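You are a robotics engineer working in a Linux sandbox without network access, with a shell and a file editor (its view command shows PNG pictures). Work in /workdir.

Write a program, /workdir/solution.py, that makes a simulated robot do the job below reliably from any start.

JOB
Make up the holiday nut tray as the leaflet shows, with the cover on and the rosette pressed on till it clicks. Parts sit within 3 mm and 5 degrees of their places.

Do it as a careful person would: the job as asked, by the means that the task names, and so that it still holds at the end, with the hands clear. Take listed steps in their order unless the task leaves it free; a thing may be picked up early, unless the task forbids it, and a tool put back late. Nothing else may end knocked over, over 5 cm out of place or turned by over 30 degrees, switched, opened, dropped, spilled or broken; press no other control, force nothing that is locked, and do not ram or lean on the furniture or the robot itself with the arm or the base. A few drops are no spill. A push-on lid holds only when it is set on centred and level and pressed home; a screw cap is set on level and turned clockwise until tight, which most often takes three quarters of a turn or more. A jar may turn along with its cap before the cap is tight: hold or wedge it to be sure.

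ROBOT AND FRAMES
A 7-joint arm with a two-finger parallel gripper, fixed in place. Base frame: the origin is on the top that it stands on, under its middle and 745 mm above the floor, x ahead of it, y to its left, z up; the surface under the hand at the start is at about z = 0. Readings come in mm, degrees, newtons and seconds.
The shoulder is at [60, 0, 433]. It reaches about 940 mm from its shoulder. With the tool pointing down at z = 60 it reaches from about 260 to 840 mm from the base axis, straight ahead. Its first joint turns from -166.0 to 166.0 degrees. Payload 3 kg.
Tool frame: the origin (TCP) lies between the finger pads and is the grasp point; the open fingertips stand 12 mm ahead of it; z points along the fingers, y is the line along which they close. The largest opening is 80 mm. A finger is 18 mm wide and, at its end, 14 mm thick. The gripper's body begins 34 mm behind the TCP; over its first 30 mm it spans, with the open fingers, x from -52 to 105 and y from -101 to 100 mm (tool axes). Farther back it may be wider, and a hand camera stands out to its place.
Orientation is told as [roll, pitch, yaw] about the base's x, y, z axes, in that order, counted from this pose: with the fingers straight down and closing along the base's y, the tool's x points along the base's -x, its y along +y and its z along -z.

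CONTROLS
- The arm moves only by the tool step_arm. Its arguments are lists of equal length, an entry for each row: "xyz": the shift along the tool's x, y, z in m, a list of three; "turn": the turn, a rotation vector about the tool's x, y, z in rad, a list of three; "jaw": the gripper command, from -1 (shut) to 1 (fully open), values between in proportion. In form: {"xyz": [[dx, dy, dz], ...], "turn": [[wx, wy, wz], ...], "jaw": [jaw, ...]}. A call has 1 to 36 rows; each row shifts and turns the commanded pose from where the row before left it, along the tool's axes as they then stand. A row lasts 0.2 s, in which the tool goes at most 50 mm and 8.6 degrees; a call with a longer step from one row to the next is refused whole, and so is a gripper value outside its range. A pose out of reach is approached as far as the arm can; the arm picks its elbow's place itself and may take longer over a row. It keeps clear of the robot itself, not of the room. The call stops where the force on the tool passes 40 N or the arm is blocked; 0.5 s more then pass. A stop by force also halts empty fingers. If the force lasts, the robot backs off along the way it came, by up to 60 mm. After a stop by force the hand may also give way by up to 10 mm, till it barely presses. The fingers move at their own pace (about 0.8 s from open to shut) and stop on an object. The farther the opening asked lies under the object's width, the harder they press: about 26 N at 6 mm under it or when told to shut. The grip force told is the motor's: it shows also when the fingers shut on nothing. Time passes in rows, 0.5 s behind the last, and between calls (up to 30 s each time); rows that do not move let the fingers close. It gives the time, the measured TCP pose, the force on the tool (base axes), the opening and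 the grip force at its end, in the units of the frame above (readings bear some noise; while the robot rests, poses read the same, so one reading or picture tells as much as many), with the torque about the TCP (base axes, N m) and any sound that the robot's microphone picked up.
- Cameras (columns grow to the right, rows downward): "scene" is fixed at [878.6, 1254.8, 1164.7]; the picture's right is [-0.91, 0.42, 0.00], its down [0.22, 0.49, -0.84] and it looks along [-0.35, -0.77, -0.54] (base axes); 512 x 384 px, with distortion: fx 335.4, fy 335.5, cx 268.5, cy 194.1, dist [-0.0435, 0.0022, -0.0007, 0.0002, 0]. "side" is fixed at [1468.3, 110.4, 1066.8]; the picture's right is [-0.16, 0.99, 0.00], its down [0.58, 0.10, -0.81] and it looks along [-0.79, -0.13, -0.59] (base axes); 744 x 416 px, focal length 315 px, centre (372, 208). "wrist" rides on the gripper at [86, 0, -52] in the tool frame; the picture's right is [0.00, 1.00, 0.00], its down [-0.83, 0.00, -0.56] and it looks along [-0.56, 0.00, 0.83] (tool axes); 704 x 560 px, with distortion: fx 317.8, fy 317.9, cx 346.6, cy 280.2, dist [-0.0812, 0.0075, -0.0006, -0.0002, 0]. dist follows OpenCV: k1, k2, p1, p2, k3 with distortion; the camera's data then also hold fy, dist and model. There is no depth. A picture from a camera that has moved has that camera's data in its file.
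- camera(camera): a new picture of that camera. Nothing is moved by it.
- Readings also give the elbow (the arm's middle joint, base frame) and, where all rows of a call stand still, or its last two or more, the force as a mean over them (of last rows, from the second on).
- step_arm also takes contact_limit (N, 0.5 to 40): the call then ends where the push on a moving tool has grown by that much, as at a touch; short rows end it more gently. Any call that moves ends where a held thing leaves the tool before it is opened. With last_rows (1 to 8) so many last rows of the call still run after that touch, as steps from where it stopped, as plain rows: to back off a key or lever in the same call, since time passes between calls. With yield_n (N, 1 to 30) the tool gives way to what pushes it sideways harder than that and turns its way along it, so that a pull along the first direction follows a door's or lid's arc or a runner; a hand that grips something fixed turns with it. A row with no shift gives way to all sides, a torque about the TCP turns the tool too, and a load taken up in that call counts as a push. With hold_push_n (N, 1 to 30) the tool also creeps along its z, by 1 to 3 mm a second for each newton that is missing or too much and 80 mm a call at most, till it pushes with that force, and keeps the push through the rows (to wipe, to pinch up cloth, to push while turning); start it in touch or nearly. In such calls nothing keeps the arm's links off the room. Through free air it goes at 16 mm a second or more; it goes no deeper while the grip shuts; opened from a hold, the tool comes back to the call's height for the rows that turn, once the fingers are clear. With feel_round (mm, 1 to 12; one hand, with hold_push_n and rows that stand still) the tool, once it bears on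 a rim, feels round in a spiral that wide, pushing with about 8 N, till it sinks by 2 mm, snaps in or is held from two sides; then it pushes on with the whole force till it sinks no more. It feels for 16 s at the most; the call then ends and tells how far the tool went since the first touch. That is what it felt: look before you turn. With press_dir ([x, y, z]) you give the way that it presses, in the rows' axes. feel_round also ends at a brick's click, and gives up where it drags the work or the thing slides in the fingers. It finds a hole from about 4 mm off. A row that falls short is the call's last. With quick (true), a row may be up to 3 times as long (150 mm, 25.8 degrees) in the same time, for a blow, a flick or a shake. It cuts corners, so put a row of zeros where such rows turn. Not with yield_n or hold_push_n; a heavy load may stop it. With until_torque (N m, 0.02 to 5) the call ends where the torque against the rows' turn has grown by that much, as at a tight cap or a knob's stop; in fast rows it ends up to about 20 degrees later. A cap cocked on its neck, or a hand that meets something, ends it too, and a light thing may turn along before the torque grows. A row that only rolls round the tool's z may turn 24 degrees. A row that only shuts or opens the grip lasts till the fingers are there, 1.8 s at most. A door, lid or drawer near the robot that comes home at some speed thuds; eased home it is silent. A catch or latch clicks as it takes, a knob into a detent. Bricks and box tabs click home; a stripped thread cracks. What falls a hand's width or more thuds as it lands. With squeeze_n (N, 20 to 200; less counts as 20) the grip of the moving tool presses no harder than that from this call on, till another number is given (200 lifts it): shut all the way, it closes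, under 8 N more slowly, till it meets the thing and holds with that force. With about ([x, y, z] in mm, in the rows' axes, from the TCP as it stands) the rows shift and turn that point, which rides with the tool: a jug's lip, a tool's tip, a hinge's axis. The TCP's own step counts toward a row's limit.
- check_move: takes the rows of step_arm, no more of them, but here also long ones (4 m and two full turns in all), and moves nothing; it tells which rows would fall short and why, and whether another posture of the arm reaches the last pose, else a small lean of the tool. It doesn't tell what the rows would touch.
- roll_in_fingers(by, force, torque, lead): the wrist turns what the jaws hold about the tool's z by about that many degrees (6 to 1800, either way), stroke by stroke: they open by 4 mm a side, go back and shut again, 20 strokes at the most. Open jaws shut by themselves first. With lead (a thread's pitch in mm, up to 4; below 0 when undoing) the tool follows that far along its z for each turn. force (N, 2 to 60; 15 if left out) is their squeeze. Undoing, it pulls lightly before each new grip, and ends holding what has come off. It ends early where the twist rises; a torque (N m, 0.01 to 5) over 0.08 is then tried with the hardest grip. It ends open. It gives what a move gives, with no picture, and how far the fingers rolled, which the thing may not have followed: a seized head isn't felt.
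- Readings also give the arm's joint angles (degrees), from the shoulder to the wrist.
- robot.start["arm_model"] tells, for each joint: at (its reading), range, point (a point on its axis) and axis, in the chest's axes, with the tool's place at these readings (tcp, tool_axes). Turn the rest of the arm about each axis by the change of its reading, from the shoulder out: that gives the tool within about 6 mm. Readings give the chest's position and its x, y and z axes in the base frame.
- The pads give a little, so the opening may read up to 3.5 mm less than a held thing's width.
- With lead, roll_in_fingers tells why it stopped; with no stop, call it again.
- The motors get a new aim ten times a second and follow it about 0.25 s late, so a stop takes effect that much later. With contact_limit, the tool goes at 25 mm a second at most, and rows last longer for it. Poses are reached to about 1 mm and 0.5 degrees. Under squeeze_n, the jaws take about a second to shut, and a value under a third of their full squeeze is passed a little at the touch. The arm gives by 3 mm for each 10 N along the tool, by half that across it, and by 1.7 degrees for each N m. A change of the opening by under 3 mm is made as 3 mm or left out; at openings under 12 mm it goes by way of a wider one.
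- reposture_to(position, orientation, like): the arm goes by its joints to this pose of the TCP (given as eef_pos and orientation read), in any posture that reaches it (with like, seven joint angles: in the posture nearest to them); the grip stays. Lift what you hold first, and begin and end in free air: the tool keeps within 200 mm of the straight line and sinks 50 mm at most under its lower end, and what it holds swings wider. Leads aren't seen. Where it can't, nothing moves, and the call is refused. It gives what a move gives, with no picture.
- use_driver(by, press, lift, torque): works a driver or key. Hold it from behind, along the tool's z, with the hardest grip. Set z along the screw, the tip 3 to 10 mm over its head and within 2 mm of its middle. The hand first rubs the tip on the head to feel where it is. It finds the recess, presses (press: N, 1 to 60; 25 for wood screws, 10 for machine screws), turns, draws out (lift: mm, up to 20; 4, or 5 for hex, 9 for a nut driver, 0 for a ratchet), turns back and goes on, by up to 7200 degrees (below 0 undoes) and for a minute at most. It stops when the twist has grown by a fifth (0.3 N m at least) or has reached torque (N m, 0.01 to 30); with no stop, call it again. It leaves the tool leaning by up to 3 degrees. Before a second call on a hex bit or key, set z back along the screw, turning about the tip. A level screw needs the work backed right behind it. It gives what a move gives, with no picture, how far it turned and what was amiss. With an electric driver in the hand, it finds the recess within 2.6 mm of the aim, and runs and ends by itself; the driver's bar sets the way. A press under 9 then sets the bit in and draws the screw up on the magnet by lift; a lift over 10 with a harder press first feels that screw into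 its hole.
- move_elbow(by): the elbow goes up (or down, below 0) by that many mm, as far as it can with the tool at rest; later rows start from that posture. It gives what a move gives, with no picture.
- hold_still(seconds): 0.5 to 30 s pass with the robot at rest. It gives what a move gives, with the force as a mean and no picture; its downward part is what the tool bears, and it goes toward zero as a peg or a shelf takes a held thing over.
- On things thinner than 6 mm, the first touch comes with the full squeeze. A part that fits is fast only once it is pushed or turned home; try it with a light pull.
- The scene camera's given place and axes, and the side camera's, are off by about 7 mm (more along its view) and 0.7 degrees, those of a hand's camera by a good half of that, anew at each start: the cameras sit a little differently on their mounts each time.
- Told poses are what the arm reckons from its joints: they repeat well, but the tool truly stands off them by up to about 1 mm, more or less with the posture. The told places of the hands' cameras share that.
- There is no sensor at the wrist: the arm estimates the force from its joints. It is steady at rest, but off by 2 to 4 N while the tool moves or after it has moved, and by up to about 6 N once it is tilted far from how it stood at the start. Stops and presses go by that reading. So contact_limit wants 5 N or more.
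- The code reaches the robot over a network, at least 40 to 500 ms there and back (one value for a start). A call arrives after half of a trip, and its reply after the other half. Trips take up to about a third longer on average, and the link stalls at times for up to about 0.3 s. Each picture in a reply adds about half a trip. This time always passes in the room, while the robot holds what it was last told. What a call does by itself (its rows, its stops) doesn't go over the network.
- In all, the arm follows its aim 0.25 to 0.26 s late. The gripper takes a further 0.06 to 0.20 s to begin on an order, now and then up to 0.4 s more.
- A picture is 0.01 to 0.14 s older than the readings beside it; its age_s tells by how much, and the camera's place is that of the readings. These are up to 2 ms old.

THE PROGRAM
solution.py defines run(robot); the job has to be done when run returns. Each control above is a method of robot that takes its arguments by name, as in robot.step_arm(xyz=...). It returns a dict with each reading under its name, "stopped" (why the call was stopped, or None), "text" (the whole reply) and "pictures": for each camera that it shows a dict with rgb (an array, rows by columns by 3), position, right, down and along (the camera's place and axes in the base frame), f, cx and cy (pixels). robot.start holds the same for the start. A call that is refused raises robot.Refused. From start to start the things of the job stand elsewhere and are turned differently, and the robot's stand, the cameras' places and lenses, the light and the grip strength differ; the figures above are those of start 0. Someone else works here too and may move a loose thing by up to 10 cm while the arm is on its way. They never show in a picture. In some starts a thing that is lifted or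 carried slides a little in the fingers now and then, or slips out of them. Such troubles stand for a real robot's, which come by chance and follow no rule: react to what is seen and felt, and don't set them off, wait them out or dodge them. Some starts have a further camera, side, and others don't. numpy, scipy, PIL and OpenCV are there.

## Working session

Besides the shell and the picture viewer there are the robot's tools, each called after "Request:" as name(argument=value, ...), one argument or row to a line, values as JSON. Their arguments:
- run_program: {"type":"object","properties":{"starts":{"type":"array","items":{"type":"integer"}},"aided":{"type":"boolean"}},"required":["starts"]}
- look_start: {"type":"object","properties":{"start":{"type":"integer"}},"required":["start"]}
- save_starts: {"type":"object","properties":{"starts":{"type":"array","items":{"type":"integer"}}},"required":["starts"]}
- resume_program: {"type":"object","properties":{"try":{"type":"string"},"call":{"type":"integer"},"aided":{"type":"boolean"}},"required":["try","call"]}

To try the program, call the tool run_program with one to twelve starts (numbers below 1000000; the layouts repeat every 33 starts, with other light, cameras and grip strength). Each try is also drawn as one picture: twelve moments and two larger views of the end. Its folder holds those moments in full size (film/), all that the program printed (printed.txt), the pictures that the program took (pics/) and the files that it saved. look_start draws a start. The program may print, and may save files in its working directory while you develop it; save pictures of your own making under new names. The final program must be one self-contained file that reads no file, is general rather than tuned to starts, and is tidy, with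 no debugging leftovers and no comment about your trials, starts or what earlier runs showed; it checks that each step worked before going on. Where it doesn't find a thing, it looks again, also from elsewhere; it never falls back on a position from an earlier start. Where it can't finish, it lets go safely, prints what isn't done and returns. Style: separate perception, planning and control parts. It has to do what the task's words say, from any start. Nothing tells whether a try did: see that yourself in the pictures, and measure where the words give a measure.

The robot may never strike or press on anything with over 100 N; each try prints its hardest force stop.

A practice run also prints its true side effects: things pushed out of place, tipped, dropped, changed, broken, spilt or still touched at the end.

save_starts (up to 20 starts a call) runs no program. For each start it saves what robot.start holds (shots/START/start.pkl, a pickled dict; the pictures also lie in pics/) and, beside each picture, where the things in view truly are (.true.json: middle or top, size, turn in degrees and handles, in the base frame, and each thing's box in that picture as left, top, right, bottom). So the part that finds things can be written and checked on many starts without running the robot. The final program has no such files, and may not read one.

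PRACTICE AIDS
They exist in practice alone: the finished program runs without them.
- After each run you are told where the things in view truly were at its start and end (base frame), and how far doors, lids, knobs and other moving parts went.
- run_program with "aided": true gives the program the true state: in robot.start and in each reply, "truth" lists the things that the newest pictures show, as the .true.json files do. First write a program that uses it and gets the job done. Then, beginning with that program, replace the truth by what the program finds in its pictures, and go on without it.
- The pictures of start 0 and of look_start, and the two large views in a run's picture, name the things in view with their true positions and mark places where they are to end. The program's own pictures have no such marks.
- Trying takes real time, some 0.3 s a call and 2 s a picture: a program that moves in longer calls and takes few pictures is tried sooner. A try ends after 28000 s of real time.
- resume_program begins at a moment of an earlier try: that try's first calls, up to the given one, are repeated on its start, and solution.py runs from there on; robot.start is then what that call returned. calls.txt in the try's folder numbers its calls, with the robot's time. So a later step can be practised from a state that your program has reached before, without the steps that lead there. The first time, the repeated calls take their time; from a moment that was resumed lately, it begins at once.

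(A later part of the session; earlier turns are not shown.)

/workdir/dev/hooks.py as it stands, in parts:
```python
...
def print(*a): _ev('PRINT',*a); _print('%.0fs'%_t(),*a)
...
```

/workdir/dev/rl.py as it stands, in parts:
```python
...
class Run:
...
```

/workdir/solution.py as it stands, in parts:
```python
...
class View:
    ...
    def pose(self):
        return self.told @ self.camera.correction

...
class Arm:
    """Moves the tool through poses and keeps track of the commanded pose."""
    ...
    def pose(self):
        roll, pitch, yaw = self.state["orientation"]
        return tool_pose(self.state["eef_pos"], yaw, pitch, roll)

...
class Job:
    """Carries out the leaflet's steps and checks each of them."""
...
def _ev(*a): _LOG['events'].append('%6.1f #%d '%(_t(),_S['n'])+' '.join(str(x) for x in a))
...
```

```bash
cd /workdir && grep -v " fit \| SITS .*cup" runs/044_start215/events.txt | cut -c1-200 | tail -42; ./mk
```

```text
 696.8 #428 PRINT Setback: no way was found to take the rosette.
 702.2 #431 REFUSED reposture_to it found no way there; nothing moved
 702.2 #431 POSTURE False [26.0, 0.0, -27.0, 125.0, -11.0, 0.0, 8.0] [26.0, -17.0, -27.0, 171.0, -11.0, 49.0, 8.0]
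 706.2 #432 POSTURE True [26.0, 0.0, -27.0, 140.0, -11.0, 0.0, 8.0] [-47.0, 56.0, 12.0, 62.0, 25.0, 43.0, -47.0]
 706.2 #433 REFUSED reposture_to it found no way there; nothing moved
 706.2 #433 POSTURE False [-2.0, 20.0, 0.0, 75.0, 0.0, 85.0, -3.0] [-47.0, 56.0, 12.0, 62.0, 25.0, 43.0, -47.0]
 723.9 #442   recognise rosette True 3 [247.7, 7.9, 13.3] err[1.7, -0.1, -0.7] tilt 22.8/29
 723.9 #442 PRINT Setback: no way was found to take the rosette.
 729.5 #445 REFUSED reposture_to it found no way there; nothing moved
 729.5 #445 POSTURE False [30.0, 0.0, -33.0, 125.0, -14.0, 0.0, 10.0] [30.0, -18.0, -33.0, 171.0, -14.0, 50.0, 10.0]
 733.6 #446 POSTURE True [30.0, 0.0, -33.0, 140.0, -14.0, 0.0, 10.0] [-47.0, 57.0, 11.0, 60.0, 25.0, 44.0, -47.0]
 733.6 #447 REFUSED reposture_to it found no way there; nothing moved
 733.6 #447 POSTURE False [-2.0, 20.0, 0.0, 75.0, 0.0, 85.0, -4.0] [-47.0, 57.0, 11.0, 60.0, 25.0, 44.0, -47.0]
 751.3 #456   recognise rosette True 3 [247.7, 7.8, 12.9] err[1.7, -0.2, -1.1] tilt 22.5/29
 751.3 #456 PRINT Setback: no way was found to take the rosette.
 757.4 #459 REFUSED reposture_to it found no way there; nothing moved
 757.4 #459 POSTURE False [30.0, 0.0, -33.0, 125.0, -14.0, 0.0, 10.0] [30.0, -18.0, -33.0, 171.0, -14.0, 49.0, 10.0]
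 761.4 #460 POSTURE True [30.0, 0.0, -33.0, 140.0, -14.0, 0.0, 10.0] [-47.0, 57.0, 12.0, 60.0, 24.0, 44.0, -47.0]
 761.4 #461 REFUSED reposture_to it found no way there; nothing moved
 761.4 #461 POSTURE False [-3.0, 20.0, 0.0, 75.0, 0.0, 85.0, -4.0] [-47.0, 57.0, 12.0, 60.0, 24.0, 44.0, -47.0]
 779.0 #470   recognise rosette True 3 [247.6, 7.9, 12.6] err[1.6, -0.1, -1.4] tilt 23.0/29
 779.0 #470 PRINT Setback: no way was found to take the rosette.
 780.2 #472 ASIDE tilt6->0 cover cost11 [289.0, -29.0, 83.0, 15.0, 7.0, 5.0] -> [278.0, -54.0, 68.0, 9.0, 10.0, 0.0] 46
 783.0 #476 ASIDE tilt6->0 cover cost10 [289.0, -29.0, 84.0, 15.0, 7.0, 5.0] -> [278.0, -54.0, 68.0, 9.0, 10.0, 0.0] 46
 795.1 #484 stop stopped in row 21: contact heard None [224.3, -223.8, 68.3] F [-1.5, 0.1, 0.6] gap 17.5
 833.2 #505 NUDGE True
 849.5 #517 NUDGE True
 851.0 #521 plan cover cost13 [278.0, -54.0, 67.0, 99.0, 0.0, 0.0] -> [383.0, 8.0, 73.0, 117.0, 0.0, 0.0] 46
 854.8 #525 plan cover cost12 [277.0, -54.0, 67.0, 99.0, 0.0, -0.0] -> [383.0, 8.0, 73.0, 117.0, 0.0, 0.0] 46
 868.1 #533   hand cover q0.48 [0.18, 0.64, 0.62] slid [-0.6, -0.3, -3.6, 0.2, 0.7, 0.2] doubt [0.2, 0.5, 0.1, 0.2, 0.1, 0.1] err[0.1, 1.2, 1.2] tilt 0.7/0 dyaw 0.2 gap 17.5
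 872.4 #536 stop stopped in row 7: contact heard None [439.4, 50.9, 77.3] F [-1.2, -1.3, 1.7] gap 17.5
 878.8 #541 SITS cover 1.3 q0.96 [0.96, 0.96] shown0.94 [-1.0, -0.3, -0.7, -0.0, 0.3, -0.0] err[1.0, -0.3, -1.6] tilt 0.3/0 dyaw 0.2
 878.8 #542 ASIDE tilt23->17 rosette cost131 [188.0, 2.0, 23.0, 6.0, 24.0, -0.0] -> [569.0, 16.0, 31.0, 18.0, 40.0, 0.0] 66
 887.2 #546 ASIDE tilt27->18 rosette cost134 [187.0, 2.0, 24.0, -2.0, 24.0, 0.0] -> [569.0, 16.0, 29.0, -12.0, 40.0, 0.0] 66
 912.1 #556 stop stopped in row 9: contact heard None [607.4, 157.5, 31.6] F [-2.6, -2.0, -0.1] gap 38.3
 919.3 #560 plan rosette cost7 [567.0, 16.0, 24.0, 151.0, 0.0, 0.0] -> [383.0, 8.0, 88.0, 147.0, 0.0, 0.0] 66
 926.2 #564 plan rosette cost0 [567.0, 16.0, 22.0, 151.0, -0.0, 0.0] -> [383.0, 8.0, 88.0, 147.0, 0.0, 0.0] 66
 941.3 #572   hand rosette q0.96 [0.96] slid [-0.1, 0.1, 0.8, 0.0, -0.0, 0.0] doubt [0.7, 0.5, 0.4, 1.4, 0.2, 0.0] err[0.8, -0.0, 0.7] tilt 0.4/1 gap 40.3
 942.8 #574 stop stopped in row 9: contact heard snap [441.0, 50.1, 88.3] F [-0.9, -1.0, -0.2] gap 40.3
 949.5 #579 SITS rosette 0.8 q0.96 [0.96] shown1.00 [-0.0, 0.1, 0.8, 0.2, -0.2, -0.0] err[0.9, -1.2, 0.9] tilt 0.2/0
 951.9 #581 PRINT The tray is made up.
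 951.9 #581 JUDGE OK worst 2.0 
2613 lines
```

```bash
cd /workdir/dev && python3 - <<'E'
from rl import *
R=Run('044_start215')
for n,name,kw,r in R.log['calls']:
    if 428<=n<=436: print(n,name,{k:(np.round(v).tolist() if isinstance(v,list) else v) for k,v in kw.items()},r['time'],r['eef_pos'],r['orientation'],r['joint angles'],r['stopped'],r['elbow'])
E
grep -h "POSTURE" ../runs/0[34]*/events.txt | python3 -c "
import sys,re,ast
n=b=0
for l in sys.stdin:
    a,c=[ast.literal_eval(x) for x in re.findall(r'\[[^\]]*\]',l)]; n+=1
    if 'True' in l and max(abs(x-y) for x,y in zip(a,c))>25: b+=1; print(l.strip())
print(n,b)"
```

```text
429 step_arm {'xyz': 1, 'turn': 1, 'jaw': 1} 698.0 [282.4, 8.1, 218.4] [-0.2, 23.8, 2.2] [25.5, -17.5, -27.1, 171.4, -11.3, 48.8, 8.1] None [54.0, -44.9, 757.0]
430 step_arm {'xyz': 1, 'turn': 1, 'jaw': 1} 702.2 [282.4, 8.1, 218.4] [-0.2, 23.8, 2.2] [25.5, -17.4, -27.1, 171.4, -11.3, 48.8, 8.1] None [54.0, -44.9, 757.0]
432 reposture_to {'position': [741.0, -498.0, 287.0], 'like': [26.0, 0.0, -27.0, 140.0, -11.0, 0.0, 8.0], 'orientation': [14.0, -32.0, -15.0]} 706.2 [741.3, -498.6, 286.8] [13.9, -32.1, -14.8] [-47.2, 56.5, 12.5, 61.7, 24.6, 42.9, -46.7] None [281.9, -214.1, 539.9]
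435 step_arm {'xyz': 29, 'turn': 29, 'jaw': 29} 713.0 [362.8, 14.0, 254.3] [0.0, -7.9, -177.5] [-30.0, -22.6, 38.1, 167.2, 21.6, 41.1, -195.1] None [32.0, 74.9, 749.9]
706.2 #432 POSTURE True [26.0, 0.0, -27.0, 140.0, -11.0, 0.0, 8.0] [-47.0, 56.0, 12.0, 62.0, 25.0, 43.0, -47.0]
733.6 #446 POSTURE True [30.0, 0.0, -33.0, 140.0, -14.0, 0.0, 10.0] [-47.0, 57.0, 11.0, 60.0, 25.0, 44.0, -47.0]
761.4 #460 POSTURE True [30.0, 0.0, -33.0, 140.0, -14.0, 0.0, 10.0] [-47.0, 57.0, 12.0, 60.0, 24.0, 44.0, -47.0]
125 3
```

```bash
cd /workdir && cat > dev/drop2.txt <<'E'
_rows=Arm.rows; _D=dict(arm=False,seen=set())
def _rows2(s,poses):
    r=_rows(s,poses)
    if _D['arm'] and len(poses)>6 and _D.get('go'):
        k=max(1,min(len(poses)-6,int(len(poses)*_D['arm']))); r['jaw'][k:k+3]=[0.4]*3; _D['arm']=False; _ev('INJECT drop row',k,len(poses))
    return r
Arm.rows=_rows2
_fo=Arm.follow
def _fo2(s,poses,**k):
    _D['go']=True
    try: return _fo(s,poses,**k)
    finally: _D['go']=False
Arm.follow=_fo2
_hv=Job.hover
def _hover(s,step):
    if id(s.held) not in _D['seen'] and step.kind in ('cover','rosette'):
        _D['seen'].add(id(s.held)); _D['arm']=[0.15,0.3,0.45,0.6][(len(_D['seen'])+int(s.scene.tray.pose[0,3]))%4]
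    return _hv(s,step)
Job.hover=_hover
E
./mk; cat dev/drop2.txt >> solution.py
```

```text
2613 lines
```

Request:
run_program(
  starts=[248,255,232,236,239,244],
  aided=true,
)

```text
start 248: the program ran to its end; ended at 960 s after 558 calls; force stops 0; side effects: none; picture: runs/045_start248/film.png
truly, at the start (base frame, mm): marble tray middle [438.0, 51.0, 18.0], turned -56.0 degrees; long divider middle [605.0, 159.0, 19.0], turned -45.0 degrees; short divider middle [381.0, -115.0, 19.0], turned -45.0 degrees; long divider middle [578.0, 132.0, 19.0], turned -45.0 degrees; short divider middle [354.0, -142.0, 19.0], turned -45.0 degrees; hazelnut cup middle [711.0, 265.0, 27.0], turned -135.0 degrees; chickpea cup middle [684.0, 359.0, 27.0], turned 56.0 degrees; pistachio cup middle [690.0, 139.0, 27.0], turned 50.0 degrees; raisin cup middle [544.0, 300.0, 25.0], turned 89.0 degrees; turkish delight cup middle [846.0, 289.0, 27.0], turned -75.0 degrees; raisin cup middle [746.0, 189.0, 27.0], turned 30.0 degrees; pistachio cup middle [779.0, 338.0, 27.0], turned -109.0 degrees; chickpea cup middle [614.0, 229.0, 27.0], turned 112.0 degrees; hazelnut cup middle [475.0, 467.0, 19.0], turned 76.0 degrees; tray cover middle [223.0, -223.0, 42.0], turned -135.0 degrees; rosette middle [246.0, 8.0, 14.0], turned -14.0 degrees
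truly, at the end (base frame, mm): marble tray middle [438.0, 51.0, 18.0], turned -56.0 degrees; long divider middle [462.0, 68.0, 25.0], turned -56.0 degrees; short divider middle [457.0, 25.0, 25.0], turned -146.0 degrees; long divider middle [415.0, 35.0, 25.0], turned -56.0 degrees; short divider middle [421.0, 78.0, 25.0], turned 35.0 degrees; hazelnut cup middle [427.0, -34.0, 33.0], turned -161.0 degrees; chickpea cup middle [391.0, 20.0, 33.0], turned 40.0 degrees; pistachio cup middle [522.0, 30.0, 33.0], turned 48.0 degrees; raisin cup middle [403.0, 103.0, 33.0], turned 44.0 degrees; turkish delight cup middle [439.0, 52.0, 33.0], turned 179.0 degrees; raisin cup middle [474.0, -2.0, 33.0], turned 15.0 degrees; pistachio cup middle [356.0, 71.0, 33.0], turned 165.0 degrees; chickpea cup middle [485.0, 83.0, 33.0], turned 96.0 degrees; hazelnut cup middle [449.0, 137.0, 33.0], turned 50.0 degrees; tray cover middle [438.0, 51.0, 48.0], turned -56.0 degrees; rosette middle [438.0, 51.0, 85.0], turned -25.0 degrees
315s Setback: the fingers met something on the way to the blue cup.
690s The cover does not show clearly in the fingers.
692s Setback: the cover slipped out of the fingers.
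914s Setback: the rosette slipped out of the fingers.
960s The tray is made up.
JUDGE OK worst 1.6 
calls 557 pics 93 cpu 148

start 255: the program ran to its end; ended at 822 s after 499 calls; force stops 0; side effects: none; picture: runs/045_start255/film.png
truly, at the start (base frame, mm): marble tray middle [468.0, 85.0, 18.0], turned -133.0 degrees; long divider middle [605.0, 229.0, 19.0], turned -45.0 degrees; short divider middle [381.0, -44.0, 19.0], turned -45.0 degrees; long divider middle [578.0, 202.0, 19.0], turned -45.0 degrees; short divider middle [354.0, -71.0, 19.0], turned -45.0 degrees; hazelnut cup middle [711.0, 335.0, 27.0], turned -135.0 degrees; chickpea cup middle [656.0, 494.0, 23.0], turned 38.0 degrees; pistachio cup middle [735.0, 184.0, 27.0], turned 133.0 degrees; raisin cup middle [729.0, 455.0, 27.0], turned -111.0 degrees; turkish delight cup middle [828.0, 332.0, 27.0], turned -135.0 degrees; raisin cup middle [771.0, 275.0, 27.0], turned -135.0 degrees; pistachio cup middle [768.0, 392.0, 27.0], turned -135.0 degrees; chickpea cup middle [676.0, 256.0, 27.0], turned 137.0 degrees; hazelnut cup middle [630.0, 427.0, 27.0], turned 134.0 degrees; tray cover middle [223.0, -153.0, 42.0], turned -135.0 degrees; rosette middle [233.0, 64.0, 14.0], turned 17.0 degrees
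truly, at the end (base frame, mm): marble tray middle [468.0, 85.0, 18.0], turned -133.0 degrees; long divider middle [489.0, 65.0, 25.0], turned 47.0 degrees; short divider middle [446.0, 62.0, 25.0], turned -43.0 degrees; long divider middle [447.0, 105.0, 25.0], turned -133.0 degrees; short divider middle [489.0, 109.0, 25.0], turned -43.0 degrees; hazelnut cup middle [381.0, 78.0, 33.0], turned -148.0 degrees; chickpea cup middle [426.0, 124.0, 33.0], turned 34.0 degrees; pistachio cup middle [466.0, 0.0, 33.0], turned 120.0 degrees; raisin cup middle [424.0, 38.0, 33.0], turned 176.0 degrees; turkish delight cup middle [468.0, 85.0, 33.0], turned 122.0 degrees; raisin cup middle [510.0, 132.0, 33.0], turned -119.0 degrees; pistachio cup middle [470.0, 171.0, 33.0], turned -167.0 degrees; chickpea cup middle [509.0, 46.0, 33.0], turned 124.0 degrees; hazelnut cup middle [553.0, 93.0, 33.0], turned 111.0 degrees; tray cover middle [468.0, 86.0, 48.0], turned -133.0 degrees; rosette middle [468.0, 86.0, 85.0], turned -30.0 degrees
653s Setback: the cover slipped out of the fingers.
774s Setback: the rosette slipped out of the fingers.
822s The tray is made up.
JUDGE OK worst 1.9 
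calls 498 pics 77 cpu 114

start 232: the program ran to its end; ended at 868 s after 502 calls; force stops 0; side effects: none; picture: runs/045_start232/film.png
truly, at the start (base frame, mm): marble tray middle [387.0, -271.0, 18.0], turned 180.0 degrees; long divider middle [590.0, -266.0, 19.0], turned -90.0 degrees; short divider middle [238.0, -301.0, 19.0], turned -90.0 degrees; long divider middle [552.0, -266.0, 19.0], turned -90.0 degrees; short divider middle [200.0, -301.0, 19.0], turned -90.0 degrees; hazelnut cup middle [740.0, -266.0, 27.0], turned 180.0 degrees; chickpea cup middle [793.0, -31.0, 19.0], turned -85.0 degrees; pistachio cup middle [675.0, -368.0, 27.0], turned -92.0 degrees; raisin cup middle [660.0, -181.0, 27.0], turned 180.0 degrees; turkish delight cup middle [820.0, -351.0, 27.0], turned 180.0 degrees; raisin cup middle [748.0, -396.0, 27.0], turned -135.0 degrees; pistachio cup middle [835.0, -262.0, 27.0], turned -79.0 degrees; chickpea cup middle [660.0, -266.0, 27.0], turned 180.0 degrees; hazelnut cup middle [740.0, -181.0, 27.0], turned 180.0 degrees; tray cover middle [50.0, -266.0, 42.0], turned 180.0 degrees; rosette middle [221.0, -132.0, 19.0], turned 27.0 degrees
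truly, at the end (base frame, mm): marble tray middle [387.0, -271.0, 18.0], turned 180.0 degrees; long divider middle [387.0, -300.0, 25.0], turned 0.0 degrees; short divider middle [355.0, -271.0, 25.0], turned -90.0 degrees; long divider middle [387.0, -242.0, 25.0], turned 180.0 degrees; short divider middle [419.0, -272.0, 25.0], turned -90.0 degrees; hazelnut cup middle [322.0, -214.0, 33.0], turned 161.0 degrees; chickpea cup middle [388.0, -328.0, 33.0], turned -126.0 degrees; pistachio cup middle [323.0, -327.0, 33.0], turned -112.0 degrees; raisin cup middle [450.0, -271.0, 33.0], turned 171.0 degrees; turkish delight cup middle [387.0, -272.0, 33.0], turned 80.0 degrees; raisin cup middle [323.0, -270.0, 33.0], turned -95.0 degrees; pistachio cup middle [452.0, -213.0, 33.0], turned -129.0 degrees; chickpea cup middle [386.0, -214.0, 33.0], turned 180.0 degrees; hazelnut cup middle [452.0, -328.0, 33.0], turned 161.0 degrees; tray cover middle [387.0, -271.0, 48.0], turned 180.0 degrees; rosette middle [387.0, -271.0, 85.0], turned 70.0 degrees
623s Setback: the cover slipped out of the fingers.
797s Setback: the rosette slipped out of the fingers.
828s Setback: the fingers did not close on the rosette.
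867s The tray is made up.
JUDGE OK worst 1.4 
calls 501 pics 78 cpu 120

start 236: the program ran to its end; ended at 1132 s after 530 calls; force stops 0; side effects: none; picture: runs/045_start236/film.png
truly, at the start (base frame, mm): marble tray middle [488.0, 23.0, 18.0], turned 45.0 degrees; long divider middle [605.0, 158.0, 19.0], turned -45.0 degrees; short divider middle [381.0, -115.0, 19.0], turned -45.0 degrees; long divider middle [578.0, 132.0, 19.0], turned -45.0 degrees; short divider middle [354.0, -142.0, 19.0], turned -45.0 degrees; hazelnut cup middle [673.0, 315.0, 27.0], turned 16.0 degrees; chickpea cup middle [708.0, 381.0, 27.0], turned -135.0 degrees; pistachio cup middle [715.0, 148.0, 27.0], turned -135.0 degrees; raisin cup middle [502.0, 268.0, 24.0], turned 152.0 degrees; turkish delight cup middle [828.0, 261.0, 27.0], turned -135.0 degrees; raisin cup middle [771.0, 204.0, 27.0], turned -135.0 degrees; pistachio cup middle [779.0, 332.0, 27.0], turned -118.0 degrees; chickpea cup middle [655.0, 208.0, 27.0], turned -135.0 degrees; hazelnut cup middle [487.0, 419.0, 19.0], turned -128.0 degrees; tray cover middle [223.0, -223.0, 42.0], turned -135.0 degrees; rosette middle [259.0, -24.0, 19.0], turned -60.0 degrees
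truly, at the end (base frame, mm): marble tray middle [488.0, 23.0, 18.0], turned 45.0 degrees; long divider middle [509.0, 2.0, 25.0], turned 45.0 degrees; short divider middle [466.0, 0.0, 25.0], turned -45.0 degrees; long divider middle [468.0, 43.0, 25.0], turned -135.0 degrees; short divider middle [511.0, 46.0, 25.0], turned -45.0 degrees; hazelnut cup middle [574.0, 28.0, 33.0], turned -9.0 degrees; chickpea cup middle [449.0, 64.0, 33.0], turned -150.0 degrees; pistachio cup middle [482.0, -64.0, 33.0], turned -160.0 degrees; raisin cup middle [534.0, 68.0, 33.0], turned 148.0 degrees; turkish delight cup middle [488.0, 23.0, 33.0], turned 150.0 degrees; raisin cup middle [443.0, -22.0, 33.0], turned -150.0 degrees; pistachio cup middle [493.0, 108.0, 33.0], turned -133.0 degrees; chickpea cup middle [529.0, -18.0, 33.0], turned -160.0 degrees; hazelnut cup middle [403.0, 18.0, 33.0], turned -163.0 degrees; tray cover middle [487.0, 23.0, 48.0], turned -135.0 degrees; rosette middle [487.0, 23.0, 85.0], turned -33.0 degrees
267s Setback: the short divider slipped out of the fingers.
787s Setback: the cover slipped out of the fingers.
896s Setback: the rosette slipped out of the fingers.
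1131s The tray is made up.
JUDGE OK worst 1.8 
calls 529 pics 87 cpu 166

start 239: the program ran to its end; ended at 901 s after 530 calls; force stops 0; side effects: none; picture: runs/045_start239/film.png
truly, at the start (base frame, mm): marble tray middle [464.0, 46.0, 18.0], turned -48.0 degrees; long divider middle [605.0, 159.0, 19.0], turned -45.0 degrees; short divider middle [381.0, -115.0, 19.0], turned -45.0 degrees; long divider middle [578.0, 132.0, 19.0], turned -45.0 degrees; short divider middle [354.0, -142.0, 19.0], turned -45.0 degrees; hazelnut cup middle [706.0, 284.0, 27.0], turned -115.0 degrees; chickpea cup middle [591.0, 470.0, 19.0], turned 50.0 degrees; pistachio cup middle [734.0, 119.0, 27.0], turned 7.0 degrees; raisin cup middle [610.0, 271.0, 27.0], turned 75.0 degrees; turkish delight cup middle [857.0, 259.0, 27.0], turned -40.0 degrees; raisin cup middle [826.0, 173.0, 24.0], turned 54.0 degrees; pistachio cup middle [798.0, 332.0, 27.0], turned -44.0 degrees; chickpea cup middle [659.0, 190.0, 27.0], turned 35.0 degrees; hazelnut cup middle [511.0, 388.0, 19.0], turned 108.0 degrees; tray cover middle [223.0, -223.0, 42.0], turned -135.0 degrees; rosette middle [255.0, -6.0, 19.0], turned 169.0 degrees
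truly, at the end (base frame, mm): marble tray middle [464.0, 46.0, 18.0], turned -48.0 degrees; long divider middle [486.0, 65.0, 25.0], turned -48.0 degrees; short divider middle [486.0, 22.0, 25.0], turned -138.0 degrees; long divider middle [443.0, 27.0, 25.0], turned -48.0 degrees; short divider middle [443.0, 70.0, 25.0], turned 42.0 degrees; hazelnut cup middle [462.0, 131.0, 33.0], turned -123.0 degrees; chickpea cup middle [421.0, 8.0, 33.0], turned 9.0 degrees; pistachio cup middle [550.0, 37.0, 33.0], turned 0.0 degrees; raisin cup middle [420.0, 93.0, 33.0], turned 66.0 degrees; turkish delight cup middle [463.0, 46.0, 33.0], turned -157.0 degrees; raisin cup middle [507.0, -1.0, 33.0], turned -12.0 degrees; pistachio cup middle [379.0, 55.0, 33.0], turned 8.0 degrees; chickpea cup middle [506.0, 84.0, 33.0], turned 27.0 degrees; hazelnut cup middle [465.0, -39.0, 33.0], turned 71.0 degrees; tray cover middle [464.0, 47.0, 48.0], turned -48.0 degrees; rosette middle [464.0, 47.0, 85.0], turned 177.0 degrees
657s Setback: the cover slipped out of the fingers.
837s Setback: the rosette slipped out of the fingers.
901s The tray is made up.
JUDGE OK worst 1.7 
calls 529 pics 88 cpu 109

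start 244: the program ran to its end; ended at 835 s after 495 calls; force stops 0; side effects: none; picture: runs/045_start244/film.png
truly, at the start (base frame, mm): marble tray middle [471.0, 17.0, 18.0], turned -135.0 degrees; long divider middle [605.0, 159.0, 19.0], turned -45.0 degrees; short divider middle [381.0, -115.0, 19.0], turned -45.0 degrees; long divider middle [578.0, 132.0, 19.0], turned -45.0 degrees; short divider middle [354.0, -142.0, 19.0], turned -45.0 degrees; hazelnut cup middle [691.0, 293.0, 27.0], turned -127.0 degrees; chickpea cup middle [699.0, 399.0, 27.0], turned -37.0 degrees; pistachio cup middle [715.0, 148.0, 27.0], turned -135.0 degrees; raisin cup middle [595.0, 268.0, 27.0], turned -135.0 degrees; turkish delight cup middle [837.0, 293.0, 27.0], turned -37.0 degrees; raisin cup middle [803.0, 224.0, 27.0], turned 144.0 degrees; pistachio cup middle [764.0, 339.0, 27.0], turned 60.0 degrees; chickpea cup middle [643.0, 211.0, 27.0], turned 177.0 degrees; hazelnut cup middle [523.0, 396.0, 19.0], turned 128.0 degrees; tray cover middle [223.0, -223.0, 42.0], turned -135.0 degrees; rosette middle [268.0, -29.0, 19.0], turned -135.0 degrees
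truly, at the end (base frame, mm): marble tray middle [471.0, 17.0, 18.0], turned -135.0 degrees; long divider middle [492.0, -3.0, 25.0], turned 45.0 degrees; short divider middle [448.0, -5.0, 25.0], turned -45.0 degrees; long divider middle [451.0, 37.0, 25.0], turned -135.0 degrees; short divider middle [493.0, 40.0, 25.0], turned -45.0 degrees; hazelnut cup middle [556.0, 23.0, 33.0], turned -153.0 degrees; chickpea cup middle [431.0, 58.0, 33.0], turned -52.0 degrees; pistachio cup middle [466.0, -69.0, 33.0], turned -162.0 degrees; raisin cup middle [515.0, 63.0, 33.0], turned -150.0 degrees; turkish delight cup middle [470.0, 17.0, 33.0], turned -122.0 degrees; raisin cup middle [427.0, -28.0, 33.0], turned 119.0 degrees; pistachio cup middle [475.0, 103.0, 33.0], turned 35.0 degrees; chickpea cup middle [511.0, -22.0, 33.0], turned 152.0 degrees; hazelnut cup middle [385.0, 12.0, 33.0], turned 92.0 degrees; tray cover middle [471.0, 18.0, 48.0], turned -135.0 degrees; rosette middle [471.0, 18.0, 85.0], turned -125.0 degrees
615s Setback: the cover slipped out of the fingers.
788s Setback: the rosette slipped out of the fingers.
835s The tray is made up.
JUDGE OK worst 1.5 
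calls 494 pics 84 cpu 123
```

```bash
cd /workdir; W=200 ./ev 045_start248 295 325; echo; W=200 ./ev 045_start248 585 700 "SITS"; echo; W=200 ./ev 045_start232 790 845; echo;  W=170 ./ev 045_start236 890 1100
```

```text
 297.1 #158 fit tray q0.99 [0.99] shown0.49 moved [0.7,0,0.2,0,0,0] err[0.8,-0.8,0.3] tilt 0.0/0 dyaw 0.3
 297.1 #158 SITS red cup 0.9 q0.92 [0.89,0.95] shown1.00 [-0.9,0.4,0.1,0.1,0.1,0] err[0.6,-0.9,0.4] tilt 0.1/0
 297.1 #159 plan blue cup cost20 [720,30,43,110,0,1] -> [434,11,51,113,0,0] 72
 306.1 #162 fit blue cup q0.93 [0.94,0.93] shown1.00 moved [0,0.1,1.7,0.5,-0.9,0] err[-0.3,-1.1,-0.1] tilt 0.0/0
 306.1 #163 plan blue cup cost20 [719,30,45,110,0,0] -> [434,11,51,113,0,0] 72
 311.1 #165 stop row 11: contact [683.4,358.6,57.8] F [-2.3,0.9,-0.3] gap 71.8
 315.2 #166 PRINT Setback: the fingers met something on the way to the blue cup.
 317.1 #168 plan blue cup cost20 [599,22,44,108,0,1] -> [434,11,51,103,0,0] 72
 324.7 #171 fit blue cup q0.94 [0.92,0.95] shown1.00 moved [0.1,-0.2,0.9,0.1,-0.6,0] err[-0.3,-0.8,0] tilt 0.0/0
 324.7 #171 fit blue cup q0.03 [0.06,0] shown1.00 moved [6.6,10.5,6.1,0,0,-0.5] err[26.3,66.4,6] tilt 0.0/0
 324.7 #171 recognise blue cup True 1 [664.2,301.6,26.2] err[0.2,-0.4,-0.8] tilt 0.4/0
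 324.7 #172 plan blue cup cost20 [599,22,45,108,0,0] -> [434,11,51,103,0,0] 72

 591.2 #333 fit red cup q0.92 [0.89,0.95] shown1.00 moved [0,0.4,1.2,1.3,-1.4,0] err[0,-1.1,-0.1] tilt 0.0/0
 591.2 #334 plan red cup cost22 [702,22,45,78,0,0] -> [368,-5,51,80,0,0] 72
 608.3 #342 hand red cup q0.80 [0.84,0.77] slid [-0.2,0.2,0.5,-0.2,0.1,0] doubt [0.3,0.3,0.3,0.7,0.2,0] err[-0.3,-1.2,0.6] tilt 0.2/0 gap 44.8
 608.3 #342 fit tray q0.84 [0.84] shown0.46 moved [0.5,0.1,1,0,0,-0.1] err[0.1,-0.4,0.6] tilt 0.0/0 dyaw 0.2
 613.0 #345 stop row 8: contact [426.6,-34.1,50.8] F [-1.2,0.6,-0.2] gap 44.8
 619.8 #350 fit tray q0.94 [0.94] shown0.50 moved [0,0.5,-0.2,0,0,0.1] err[0.5,-0.2,0.4] tilt 0.0/0 dyaw 0.3
 619.8 #351 ASIDE tilt28->4 rosette cost87 [186,3,21,141,0,0] -> [675,27,27,128,-24,0] 66
 628.3 #354 fit rosette q0.96 [0.96] shown1.00 moved [-0.1,-0.3,0.4,0.6,1.4,0] err[0.1,-0.2,-0.3] tilt 26.6/29
 628.3 #355 ASIDE tilt27->3 rosette cost84 [186,2,22,142,0,0] -> [675,27,27,128,-24,0] 66
 655.0 #365 stop row 10: contact [664.3,301.8,26.3] F [-1.7,0.7,-1.1] gap 40.6
 669.7 #374 fit tray q0.96 [0.99,0.93] shown1.00 moved [-0.1,-0.3,-1.3,0,0,0] err[0.2,-0.2,-0.9] tilt 0.0/0 dyaw 0.3
 669.7 #375 plan cover cost13 [277,-54,69,9,10,0] -> [382,8,73,27,10,0] 46
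 675.5 #378 fit cover q0.75 [0.97,0.55,0.72] shown0.96 moved [0.7,0,0,-0.1,-0.3,-0.1] err[-0.1,-0.3,-0.1] tilt 0.2/0 dyaw -0.1
 675.5 #379 plan cover cost11 [277,-54,69,9,10,0] -> [382,8,73,27,10,0] 46
 686.2 #385 INJECT drop row 9 16
 690.2 #387 hand cover q0.02 [0,0.05,0.01] slid [-2.5,0.2,-0.9,-1.6,3,-4.8] doubt [1.1,0.6,1.1,0.4,0.6,0.3] err[68.4,112,24.4] tilt 3.4/11 dyaw 19.4 gap 16.4
 690.2 #387 PRINT The cover does not show clearly in the fingers.
 690.2 #387 fit tray q0.77 [0.84,0.7] shown0.88 moved [-0.1,0.2,0.3,0,0,-0.1] err[0.3,0,-0.6] tilt 0.0/0 dyaw 0.2
 690.2 #387 fit tray q0.77 [0.84,0.7] shown0.88 moved [0,0,0,0,0,0] err[0.3,0,-0.6] tilt 0.0/0 dyaw 0.2
 690.2 #388 stop row 3: contact [440.5,51.7,114] F [-1.5,-1,2.6] gap 0.3
 692.3 #388 PRINT Setback: the cover slipped out of the fingers.

 792.8 #453 INJECT drop row 3 13
 796.6 #454 PRINT Setback: the rosette slipped out of the fingers.
 813.3 #464 recognise rosette True 3 [577.6,-286.8,18.9] err[-0.4,0.2,-0.1] tilt 1.4/0
 813.3 #465 plan rosette cost21 [592,-29,22,19,1,0] -> [425,-40,88,20,0,0] 66
 817.2 #468 fit rosette q0.97 [0.97] shown1.00 moved [0.3,0,0.1,-0.7,-1.2,0] err[-0.4,0.4,0] tilt 0.0/0
 817.2 #469 plan rosette cost25 [592,-29,22,19,0,0] -> [425,-40,88,20,0,0] 66
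 828.5 #473 PRINT Setback: the fingers did not close on the rosette.
 831.0 #475 plan rosette cost34 [592,-29,23,19,10,0] -> [425,-40,89,20,10,0] 66
 833.5 #478 fit rosette q0.00 [0] shown1.00 moved [0,0,0,0,0,0] err[-60.4,0.4,0] tilt 0.0/0
 833.5 #478 recognise rosette True 1 [637.9,-287.3,17.7] err[-0.1,-0.3,-1.3] tilt 0.7/0
 833.5 #479 plan rosette cost0 [645,-26,21,16,0,-1] -> [425,-40,88,20,0,0] 66
 836.8 #482 fit rosette q0.96 [0.96] shown1.00 moved [-0.6,0.6,1.3,0.7,0,0] err[-0.7,0.2,0] tilt 0.0/0
 836.8 #483 plan rosette cost0 [645,-26,22,16,0,0] -> [425,-40,88,20,0,0] 66

 891.5 #427 INJECT drop row 5 12
 895.5 #428 PRINT Setback: the rosette slipped out of the fingers.
 912.7 #438 recognise rosette True 3 [350.6,-28.7,13.9] err[-0.4,-1.7,2.9] tilt 162.3/180
 918.7 #440 POSTURE True [89,0,-83,125,57,0,-41] [86,0,-81,125,56,0,-39]
 922.0 #441 POSTURE True [5,20,0,75,0,85,17] [6,20,-1,75,0,84,16]
 922.0 #442 ASIDE tilt162->110 rosette cost289 [292,-6,24,54,-16,0] -> [486,9,78,36,72,0] 66
 936.5 #445 fit rosette q0.90 [0.9] shown1.00 moved [-3.8,0.4,2.2,-0.7,14.6,-0.1] err[0,-0.1,1.4] tilt 176.8/180
 936.5 #446 ASIDE tilt177->95 rosette cost257 [292,-5,22,53,-16,0] -> [486,9,79,36,72,0] 66
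 972.9 #456 stop row 10: contact [538.7,74.5,81.6] F [-0.4,3.2,3.5] gap 39.4
 997.5 #468 recognise rosette True 3 [509.6,44.8,70.5] err[0.6,-0.2,0.5] tilt 178.9/180
 997.5 #469 ASIDE tilt179->83 rosette cost224 [452,6,76,34,-24,0] -> [486,9,78,36,72,0] 66
1010.7 #472 fit rosette q0.93 [0.93] shown0.80 moved [0,0.4,-0.2,5.5,2,0] err[1,0.5,0.7] tilt 174.7/180
1010.7 #473 ASIDE tilt175->79 rosette cost222 [452,6,76,82,48,0] -> [379,-4,78,79,-48,0] 66
1025.5 #476 fit rosette q0.93 [0.93] shown1.00 moved [-1,-2.4,-3.9,-5,0.2,-0.1] err[0,1.6,4.8] tilt 178.9/180
1025.5 #477 ASIDE tilt179->85 rosette cost211 [451,6,80,34,-24,0] -> [486,9,78,36,72,0] 66
1038.3 #480 fit rosette q0.88 [0.88] shown0.82 moved [-0.5,2.6,2.3,0.5,-2.1,0] err[-0.8,-1,2.5] tilt 178.7/180
1062.4 #490 stop row 10: contact [539.4,74.8,80] F [-0.3,1,1.8] gap 39.8
1087.1 #502 recognise rosette True 3 [556.2,87.7,70.1] err[0.2,0.7,0.1] tilt 2.2/0
1087.1 #503 plan rosette cost24 [504,10,73,90,-2,1] -> [430,3,88,92,0,0] 66
1093.5 #506 fit rosette q0.94 [0.94] shown1.00 moved [0.1,-1.5,1.8,-3.5,-0.7,0] err[0.2,-0.2,1.9] tilt 1.4/0
1093.5 #507 plan rosette cost12 [504,10,75,140,1,1] -> [430,3,88,142,0,0] 66
1099.3 #510 fit rosette q0.96 [0.96] shown1.00 moved [0.6,0.1,0.2,0.1,-0.4,0] err[0.7,-0.1,2.1] tilt 1.3/0
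1099.3 #511 plan rosette cost11 [504,10,75,140,1,1] -> [430,3,88,142,0,0] 66
```

```bash
cd /workdir && ./mk final && awk 'length>110{print FILENAME": "FNR": "length}' solution.py; python3 -m pyflakes solution.py 2>&1 | head; cp solution.py dev/solution_final_c.py; rm -rf dev/src_final_c; cp -r src dev/src_final_c; cat judge; diff dev/solution_final_b.py solution.py | grep -c '^[<>]'
```

```text
2525 lines
python3.13: No module named pyflakes
#!/usr/bin/env python3
"""stdin lines: start tx ty yaw | 4 dividers x y z yaw (L S L S) | 9 cups x y z (R B G W P W G B R) | cover x y z yaw | rosette x y z"""
import sys,numpy as np
for line in sys.stdin:
    if not line.strip(): continue
    a,d,c,cv,ro=[np.array(p.split(),float) for p in line.split('|')]
    t,yaw=a[1:3],np.radians(a[3]); R=np.array([[np.cos(yaw),-np.sin(yaw)],[np.sin(yaw),np.cos(yaw)]])
    loc=lambda p:np.r_[(p[:2]-t)@R,p[2]]
    seats={'L':[(0,28.5,25),(0,-28.5,25)],'S':[(32,0,25),(-32,0,25)],'C':[(0,0,48)],'O':[(0,0,85)]}
    for r,row in enumerate(('RBG','WPW','GBR')):
        for k,ch in enumerate(row): seats.setdefault(ch,[]).append(((k-1)*64,(1-r)*57,33))
    items=list(zip('LSLS',d.reshape(4,4)))+list(zip('RBGWPWGBR',c.reshape(9,3)))+[('C',cv),('O',ro)]
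    errs=[min(np.linalg.norm(loc(p)-s) for s in seats[k]) for k,p in items]
    ang=[abs((p[3]-a[3]-(90 if k=='S' else 0)+90)%180-90) for k,p in items if k in 'LSC']
    print(int(a[0]),'OK' if max(errs)<3 and max(ang)<5 else 'BAD','worst %.1f mm (%s), %.0f deg'%(max(errs),items[int(np.argmax(errs))][0],max(ang)))
142
```

Request:
run_program(
  starts=[1001,1008,1015,1022,1029,1036],
)

```text
start 1001: the program ran to its end; ended at 725 s after 397 calls; force stops 0; side effects: none; picture: runs/046_start1001/film.png
truly, at the start (base frame, mm): marble tray middle [455.0, 22.0, 18.0], turned -135.0 degrees; long divider middle [605.0, 159.0, 19.0], turned -45.0 degrees; short divider middle [381.0, -115.0, 19.0], turned -45.0 degrees; long divider middle [578.0, 132.0, 19.0], turned -45.0 degrees; short divider middle [354.0, -142.0, 19.0], turned -45.0 degrees; hazelnut cup middle [703.0, 272.0, 27.0], turned 48.0 degrees; chickpea cup middle [708.0, 381.0, 27.0], turned -135.0 degrees; pistachio cup middle [703.0, 130.0, 27.0], turned -169.0 degrees; raisin cup middle [569.0, 281.0, 27.0], turned -135.0 degrees; turkish delight cup middle [848.0, 255.0, 27.0], turned -177.0 degrees; raisin cup middle [794.0, 175.0, 27.0], turned 111.0 degrees; pistachio cup middle [768.0, 321.0, 27.0], turned -135.0 degrees; chickpea cup middle [655.0, 208.0, 27.0], turned -135.0 degrees; hazelnut cup middle [550.0, 491.0, 19.0], turned -48.0 degrees; tray cover middle [223.0, -223.0, 42.0], turned -135.0 degrees; rosette middle [268.0, -29.0, 19.0], turned -135.0 degrees
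truly, at the end (base frame, mm): marble tray middle [455.0, 22.0, 18.0], turned -135.0 degrees; long divider middle [476.0, 2.0, 25.0], turned 46.0 degrees; short divider middle [433.0, -1.0, 25.0], turned -44.0 degrees; long divider middle [435.0, 42.0, 25.0], turned -134.0 degrees; short divider middle [477.0, 45.0, 25.0], turned -44.0 degrees; hazelnut cup middle [370.0, 16.0, 33.0], turned 39.0 degrees; chickpea cup middle [414.0, 63.0, 33.0], turned -150.0 degrees; pistachio cup middle [451.0, -63.0, 33.0], turned 177.0 degrees; raisin cup middle [501.0, 67.0, 33.0], turned -160.0 degrees; turkish delight cup middle [455.0, 24.0, 33.0], turned 89.0 degrees; raisin cup middle [409.0, -24.0, 33.0], turned 97.0 degrees; pistachio cup middle [460.0, 108.0, 33.0], turned -109.0 degrees; chickpea cup middle [496.0, -17.0, 33.0], turned -150.0 degrees; hazelnut cup middle [541.0, 26.0, 33.0], turned -92.0 degrees; tray cover middle [455.0, 23.0, 48.0], turned -135.0 degrees; rosette middle [455.0, 23.0, 85.0], turned -119.0 degrees
The tray is made up.

start 1008: the program ran to its end; ended at 779 s after 390 calls; force stops 1, the hardest at 40 N; side effects: none; picture: runs/046_start1008/film.png
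truly, at the start (base frame, mm): marble tray middle [446.0, 53.0, 18.0], turned -137.0 degrees; long divider middle [605.0, 158.0, 19.0], turned -45.0 degrees; short divider middle [381.0, -115.0, 19.0], turned -45.0 degrees; long divider middle [578.0, 132.0, 19.0], turned -45.0 degrees; short divider middle [354.0, -142.0, 19.0], turned -45.0 degrees; hazelnut cup middle [705.0, 426.0, 27.0], turned -86.0 degrees; chickpea cup middle [624.0, 337.0, 27.0], turned -22.0 degrees; pistachio cup middle [715.0, 148.0, 27.0], turned -135.0 degrees; raisin cup middle [595.0, 268.0, 27.0], turned -135.0 degrees; turkish delight cup middle [878.0, 243.0, 27.0], turned -93.0 degrees; raisin cup middle [783.0, 185.0, 27.0], turned -77.0 degrees; pistachio cup middle [774.0, 307.0, 27.0], turned -169.0 degrees; chickpea cup middle [655.0, 208.0, 27.0], turned -135.0 degrees; hazelnut cup middle [550.0, 382.0, 19.0], turned 15.0 degrees; tray cover middle [223.0, -223.0, 42.0], turned -135.0 degrees; rosette middle [260.0, -11.0, 19.0], turned 65.0 degrees
truly, at the end (base frame, mm): marble tray middle [446.0, 53.0, 18.0], turned -137.0 degrees; long divider middle [466.0, 32.0, 25.0], turned 43.0 degrees; short divider middle [423.0, 31.0, 25.0], turned -47.0 degrees; long divider middle [426.0, 74.0, 25.0], turned -137.0 degrees; short divider middle [469.0, 75.0, 25.0], turned -47.0 degrees; hazelnut cup middle [360.0, 51.0, 33.0], turned -162.0 degrees; chickpea cup middle [406.0, 95.0, 33.0], turned -40.0 degrees; pistachio cup middle [438.0, -32.0, 33.0], turned -152.0 degrees; raisin cup middle [491.0, 98.0, 33.0], turned -132.0 degrees; turkish delight cup middle [447.0, 53.0, 33.0], turned 169.0 degrees; raisin cup middle [399.0, 11.0, 33.0], turned -94.0 degrees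; pistachio cup middle [454.0, 138.0, 33.0], turned -177.0 degrees; chickpea cup middle [485.0, 11.0, 33.0], turned -152.0 degrees; hazelnut cup middle [532.0, 55.0, 33.0], turned -12.0 degrees; tray cover middle [446.0, 54.0, 48.0], turned -137.0 degrees; rosette middle [446.0, 54.0, 85.0], turned 78.0 degrees
The tray is made up.

start 1015: the program ran to its end; ended at 852 s after 434 calls; force stops 0; side effects: none; picture: runs/046_start1015/film.png
truly, at the start (base frame, mm): marble tray middle [286.0, 41.0, 18.0], turned -94.0 degrees; long divider middle [316.0, 240.0, 19.0], turned 0.0 degrees; short divider middle [351.0, -112.0, 19.0], turned 0.0 degrees; long divider middle [316.0, 202.0, 19.0], turned 0.0 degrees; short divider middle [351.0, -150.0, 19.0], turned 0.0 degrees; hazelnut cup middle [433.0, 411.0, 27.0], turned 52.0 degrees; chickpea cup middle [102.0, 413.0, 19.0], turned -144.0 degrees; pistachio cup middle [401.0, 310.0, 27.0], turned -90.0 degrees; raisin cup middle [165.0, 306.0, 23.0], turned -50.0 degrees; turkish delight cup middle [464.0, 494.0, 24.0], turned -138.0 degrees; raisin cup middle [331.0, 318.0, 27.0], turned 5.0 degrees; pistachio cup middle [304.0, 494.0, 27.0], turned -159.0 degrees; chickpea cup middle [255.0, 314.0, 27.0], turned -146.0 degrees; hazelnut cup middle [228.0, 463.0, 27.0], turned 73.0 degrees; tray cover middle [377.0, -301.0, 42.0], turned 177.0 degrees; rosette middle [210.0, -131.0, 19.0], turned -90.0 degrees
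truly, at the end (base frame, mm): marble tray middle [322.0, 39.0, 18.0], turned -94.0 degrees; long divider middle [350.0, 37.0, 25.0], turned 86.0 degrees; short divider middle [320.0, 7.0, 25.0], turned -4.0 degrees; long divider middle [293.0, 41.0, 25.0], turned 86.0 degrees; short divider middle [324.0, 71.0, 25.0], turned -4.0 degrees; hazelnut cup middle [383.0, 99.0, 33.0], turned 19.0 degrees; chickpea cup middle [378.0, 36.0, 33.0], turned 136.0 degrees; pistachio cup middle [269.0, 107.0, 33.0], turned -104.0 degrees; raisin cup middle [326.0, 104.0, 33.0], turned -155.0 degrees; turkish delight cup middle [321.0, 40.0, 33.0], turned -174.0 degrees; raisin cup middle [318.0, -25.0, 33.0], turned -59.0 degrees; pistachio cup middle [373.0, -30.0, 33.0], turned 137.0 degrees; chickpea cup middle [265.0, 44.0, 33.0], turned -170.0 degrees; hazelnut cup middle [260.0, -21.0, 33.0], turned 10.0 degrees; tray cover middle [322.0, 40.0, 48.0], turned -94.0 degrees; rosette middle [322.0, 40.0, 85.0], turned -34.0 degrees
Setback: the long divider caught on the way into its place.
The tray is made up.

start 1022: the program ran to its end; ended at 728 s after 411 calls; force stops 0; side effects: none; picture: runs/046_start1022/film.png
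truly, at the start (base frame, mm): marble tray middle [387.0, -290.0, 18.0], turned -180.0 degrees; long divider middle [590.0, -266.0, 19.0], turned -90.0 degrees; short divider middle [238.0, -301.0, 19.0], turned -90.0 degrees; long divider middle [552.0, -266.0, 19.0], turned -90.0 degrees; short divider middle [200.0, -301.0, 19.0], turned -90.0 degrees; hazelnut cup middle [740.0, -266.0, 27.0], turned 180.0 degrees; chickpea cup middle [739.0, 15.0, 19.0], turned 156.0 degrees; pistachio cup middle [635.0, -358.0, 27.0], turned -174.0 degrees; raisin cup middle [698.0, -201.0, 27.0], turned 91.0 degrees; turkish delight cup middle [820.0, -351.0, 27.0], turned 180.0 degrees; raisin cup middle [740.0, -378.0, 27.0], turned -52.0 degrees; pistachio cup middle [820.0, -266.0, 27.0], turned 180.0 degrees; chickpea cup middle [660.0, -266.0, 27.0], turned 180.0 degrees; hazelnut cup middle [721.0, -83.0, 19.0], turned -56.0 degrees; tray cover middle [50.0, -266.0, 42.0], turned 180.0 degrees; rosette middle [212.0, -144.0, 19.0], turned 164.0 degrees
truly, at the end (base frame, mm): marble tray middle [387.0, -290.0, 18.0], turned -180.0 degrees; long divider middle [387.0, -319.0, 25.0], turned 0.0 degrees; short divider middle [355.0, -289.0, 25.0], turned -90.0 degrees; long divider middle [387.0, -261.0, 25.0], turned -180.0 degrees; short divider middle [419.0, -290.0, 25.0], turned -90.0 degrees; hazelnut cup middle [323.0, -232.0, 33.0], turned 160.0 degrees; chickpea cup middle [388.0, -347.0, 33.0], turned 116.0 degrees; pistachio cup middle [323.0, -347.0, 33.0], turned 166.0 degrees; raisin cup middle [452.0, -289.0, 33.0], turned 71.0 degrees; turkish delight cup middle [387.0, -289.0, 33.0], turned 90.0 degrees; raisin cup middle [323.0, -289.0, 33.0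], turned -61.0 degrees; pistachio cup middle [451.0, -234.0, 33.0], turned 150.0 degrees; chickpea cup middle [387.0, -233.0, 33.0], turned 165.0 degrees; hazelnut cup middle [452.0, -346.0, 33.0], turned -86.0 degrees; tray cover middle [387.0, -289.0, 48.0], turned -180.0 degrees; rosette middle [387.0, -289.0, 85.0], turned 164.0 degrees
Setback: the short divider caught on the way into its place.
The tray is made up.

start 1029: the program ran to its end; ended at 622 s after 375 calls; force stops 0; side effects: none; picture: runs/046_start1029/film.png
truly, at the start (base frame, mm): marble tray middle [468.0, 10.0, 18.0], turned -133.0 degrees; long divider middle [605.0, 159.0, 19.0], turned -45.0 degrees; short divider middle [381.0, -115.0, 19.0], turned -45.0 degrees; long divider middle [578.0, 132.0, 19.0], turned -45.0 degrees; short divider middle [354.0, -142.0, 19.0], turned -45.0 degrees; hazelnut cup middle [711.0, 265.0, 27.0], turned -135.0 degrees; chickpea cup middle [577.0, 451.0, 19.0], turned -67.0 degrees; pistachio cup middle [745.0, 112.0, 27.0], turned -101.0 degrees; raisin cup middle [595.0, 268.0, 27.0], turned -135.0 degrees; turkish delight cup middle [734.0, 398.0, 27.0], turned -21.0 degrees; raisin cup middle [771.0, 205.0, 27.0], turned -135.0 degrees; pistachio cup middle [778.0, 314.0, 27.0], turned -144.0 degrees; chickpea cup middle [676.0, 197.0, 27.0], turned 23.0 degrees; hazelnut cup middle [633.0, 354.0, 27.0], turned -131.0 degrees; tray cover middle [223.0, -223.0, 42.0], turned -135.0 degrees; rosette middle [268.0, -29.0, 19.0], turned -135.0 degrees
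truly, at the end (base frame, mm): marble tray middle [468.0, 10.0, 18.0], turned -133.0 degrees; long divider middle [489.0, -9.0, 25.0], turned 47.0 degrees; short divider middle [446.0, -14.0, 25.0], turned -43.0 degrees; long divider middle [447.0, 30.0, 25.0], turned -133.0 degrees; short divider middle [489.0, 34.0, 25.0], turned -43.0 degrees; hazelnut cup middle [382.0, 3.0, 33.0], turned -158.0 degrees; chickpea cup middle [510.0, -28.0, 33.0], turned -110.0 degrees; pistachio cup middle [465.0, -74.0, 33.0], turned -125.0 degrees; raisin cup middle [512.0, 56.0, 33.0], turned -158.0 degrees; turkish delight cup middle [468.0, 11.0, 33.0], turned -54.0 degrees; raisin cup middle [425.0, -37.0, 33.0], turned -158.0 degrees; pistachio cup middle [470.0, 97.0, 33.0], turned -167.0 degrees; chickpea cup middle [427.0, 50.0, 33.0], turned 10.0 degrees; hazelnut cup middle [554.0, 18.0, 33.0], turned -174.0 degrees; tray cover middle [468.0, 11.0, 48.0], turned -133.0 degrees; rosette middle [468.0, 11.0, 85.0], turned -128.0 degrees
The tray is made up.

start 1036: the program ran to its end; ended at 740 s after 388 calls; force stops 0; side effects: none; picture: runs/046_start1036/film.png
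truly, at the start (base frame, mm): marble tray middle [471.0, 17.0, 18.0], turned -135.0 degrees; long divider middle [605.0, 159.0, 19.0], turned -45.0 degrees; short divider middle [381.0, -115.0, 19.0], turned -45.0 degrees; long divider middle [578.0, 132.0, 19.0], turned -45.0 degrees; short divider middle [354.0, -142.0, 19.0], turned -45.0 degrees; hazelnut cup middle [691.0, 293.0, 27.0], turned -127.0 degrees; chickpea cup middle [699.0, 399.0, 27.0], turned -37.0 degrees; pistachio cup middle [715.0, 148.0, 27.0], turned -135.0 degrees; raisin cup middle [595.0, 268.0, 27.0], turned -135.0 degrees; turkish delight cup middle [837.0, 293.0, 27.0], turned -37.0 degrees; raisin cup middle [803.0, 224.0, 27.0], turned 144.0 degrees; pistachio cup middle [764.0, 339.0, 27.0], turned 60.0 degrees; chickpea cup middle [643.0, 211.0, 27.0], turned 177.0 degrees; hazelnut cup middle [523.0, 396.0, 19.0], turned 128.0 degrees; tray cover middle [223.0, -223.0, 42.0], turned -135.0 degrees; rosette middle [268.0, -29.0, 19.0], turned -135.0 degrees
truly, at the end (base frame, mm): marble tray middle [471.0, 17.0, 18.0], turned -135.0 degrees; long divider middle [492.0, -3.0, 25.0], turned 45.0 degrees; short divider middle [449.0, -6.0, 25.0], turned -45.0 degrees; long divider middle [451.0, 37.0, 25.0], turned -135.0 degrees; short divider middle [494.0, 40.0, 25.0], turned -45.0 degrees; hazelnut cup middle [556.0, 23.0, 33.0], turned -155.0 degrees; chickpea cup middle [511.0, -22.0, 33.0], turned -72.0 degrees; pistachio cup middle [467.0, -67.0, 33.0], turned -164.0 degrees; raisin cup middle [518.0, 63.0, 33.0], turned -150.0 degrees; turkish delight cup middle [471.0, 17.0, 33.0], turned -122.0 degrees; raisin cup middle [426.0, -28.0, 33.0], turned 119.0 degrees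; pistachio cup middle [476.0, 103.0, 33.0], turned 45.0 degrees; chickpea cup middle [432.0, 58.0, 33.0], turned 176.0 degrees; hazelnut cup middle [385.0, 12.0, 33.0], turned 93.0 degrees; tray cover middle [472.0, 18.0, 48.0], turned -135.0 degrees; rosette middle [472.0, 18.0, 85.0], turned -129.0 degrees
The tray is made up.
```

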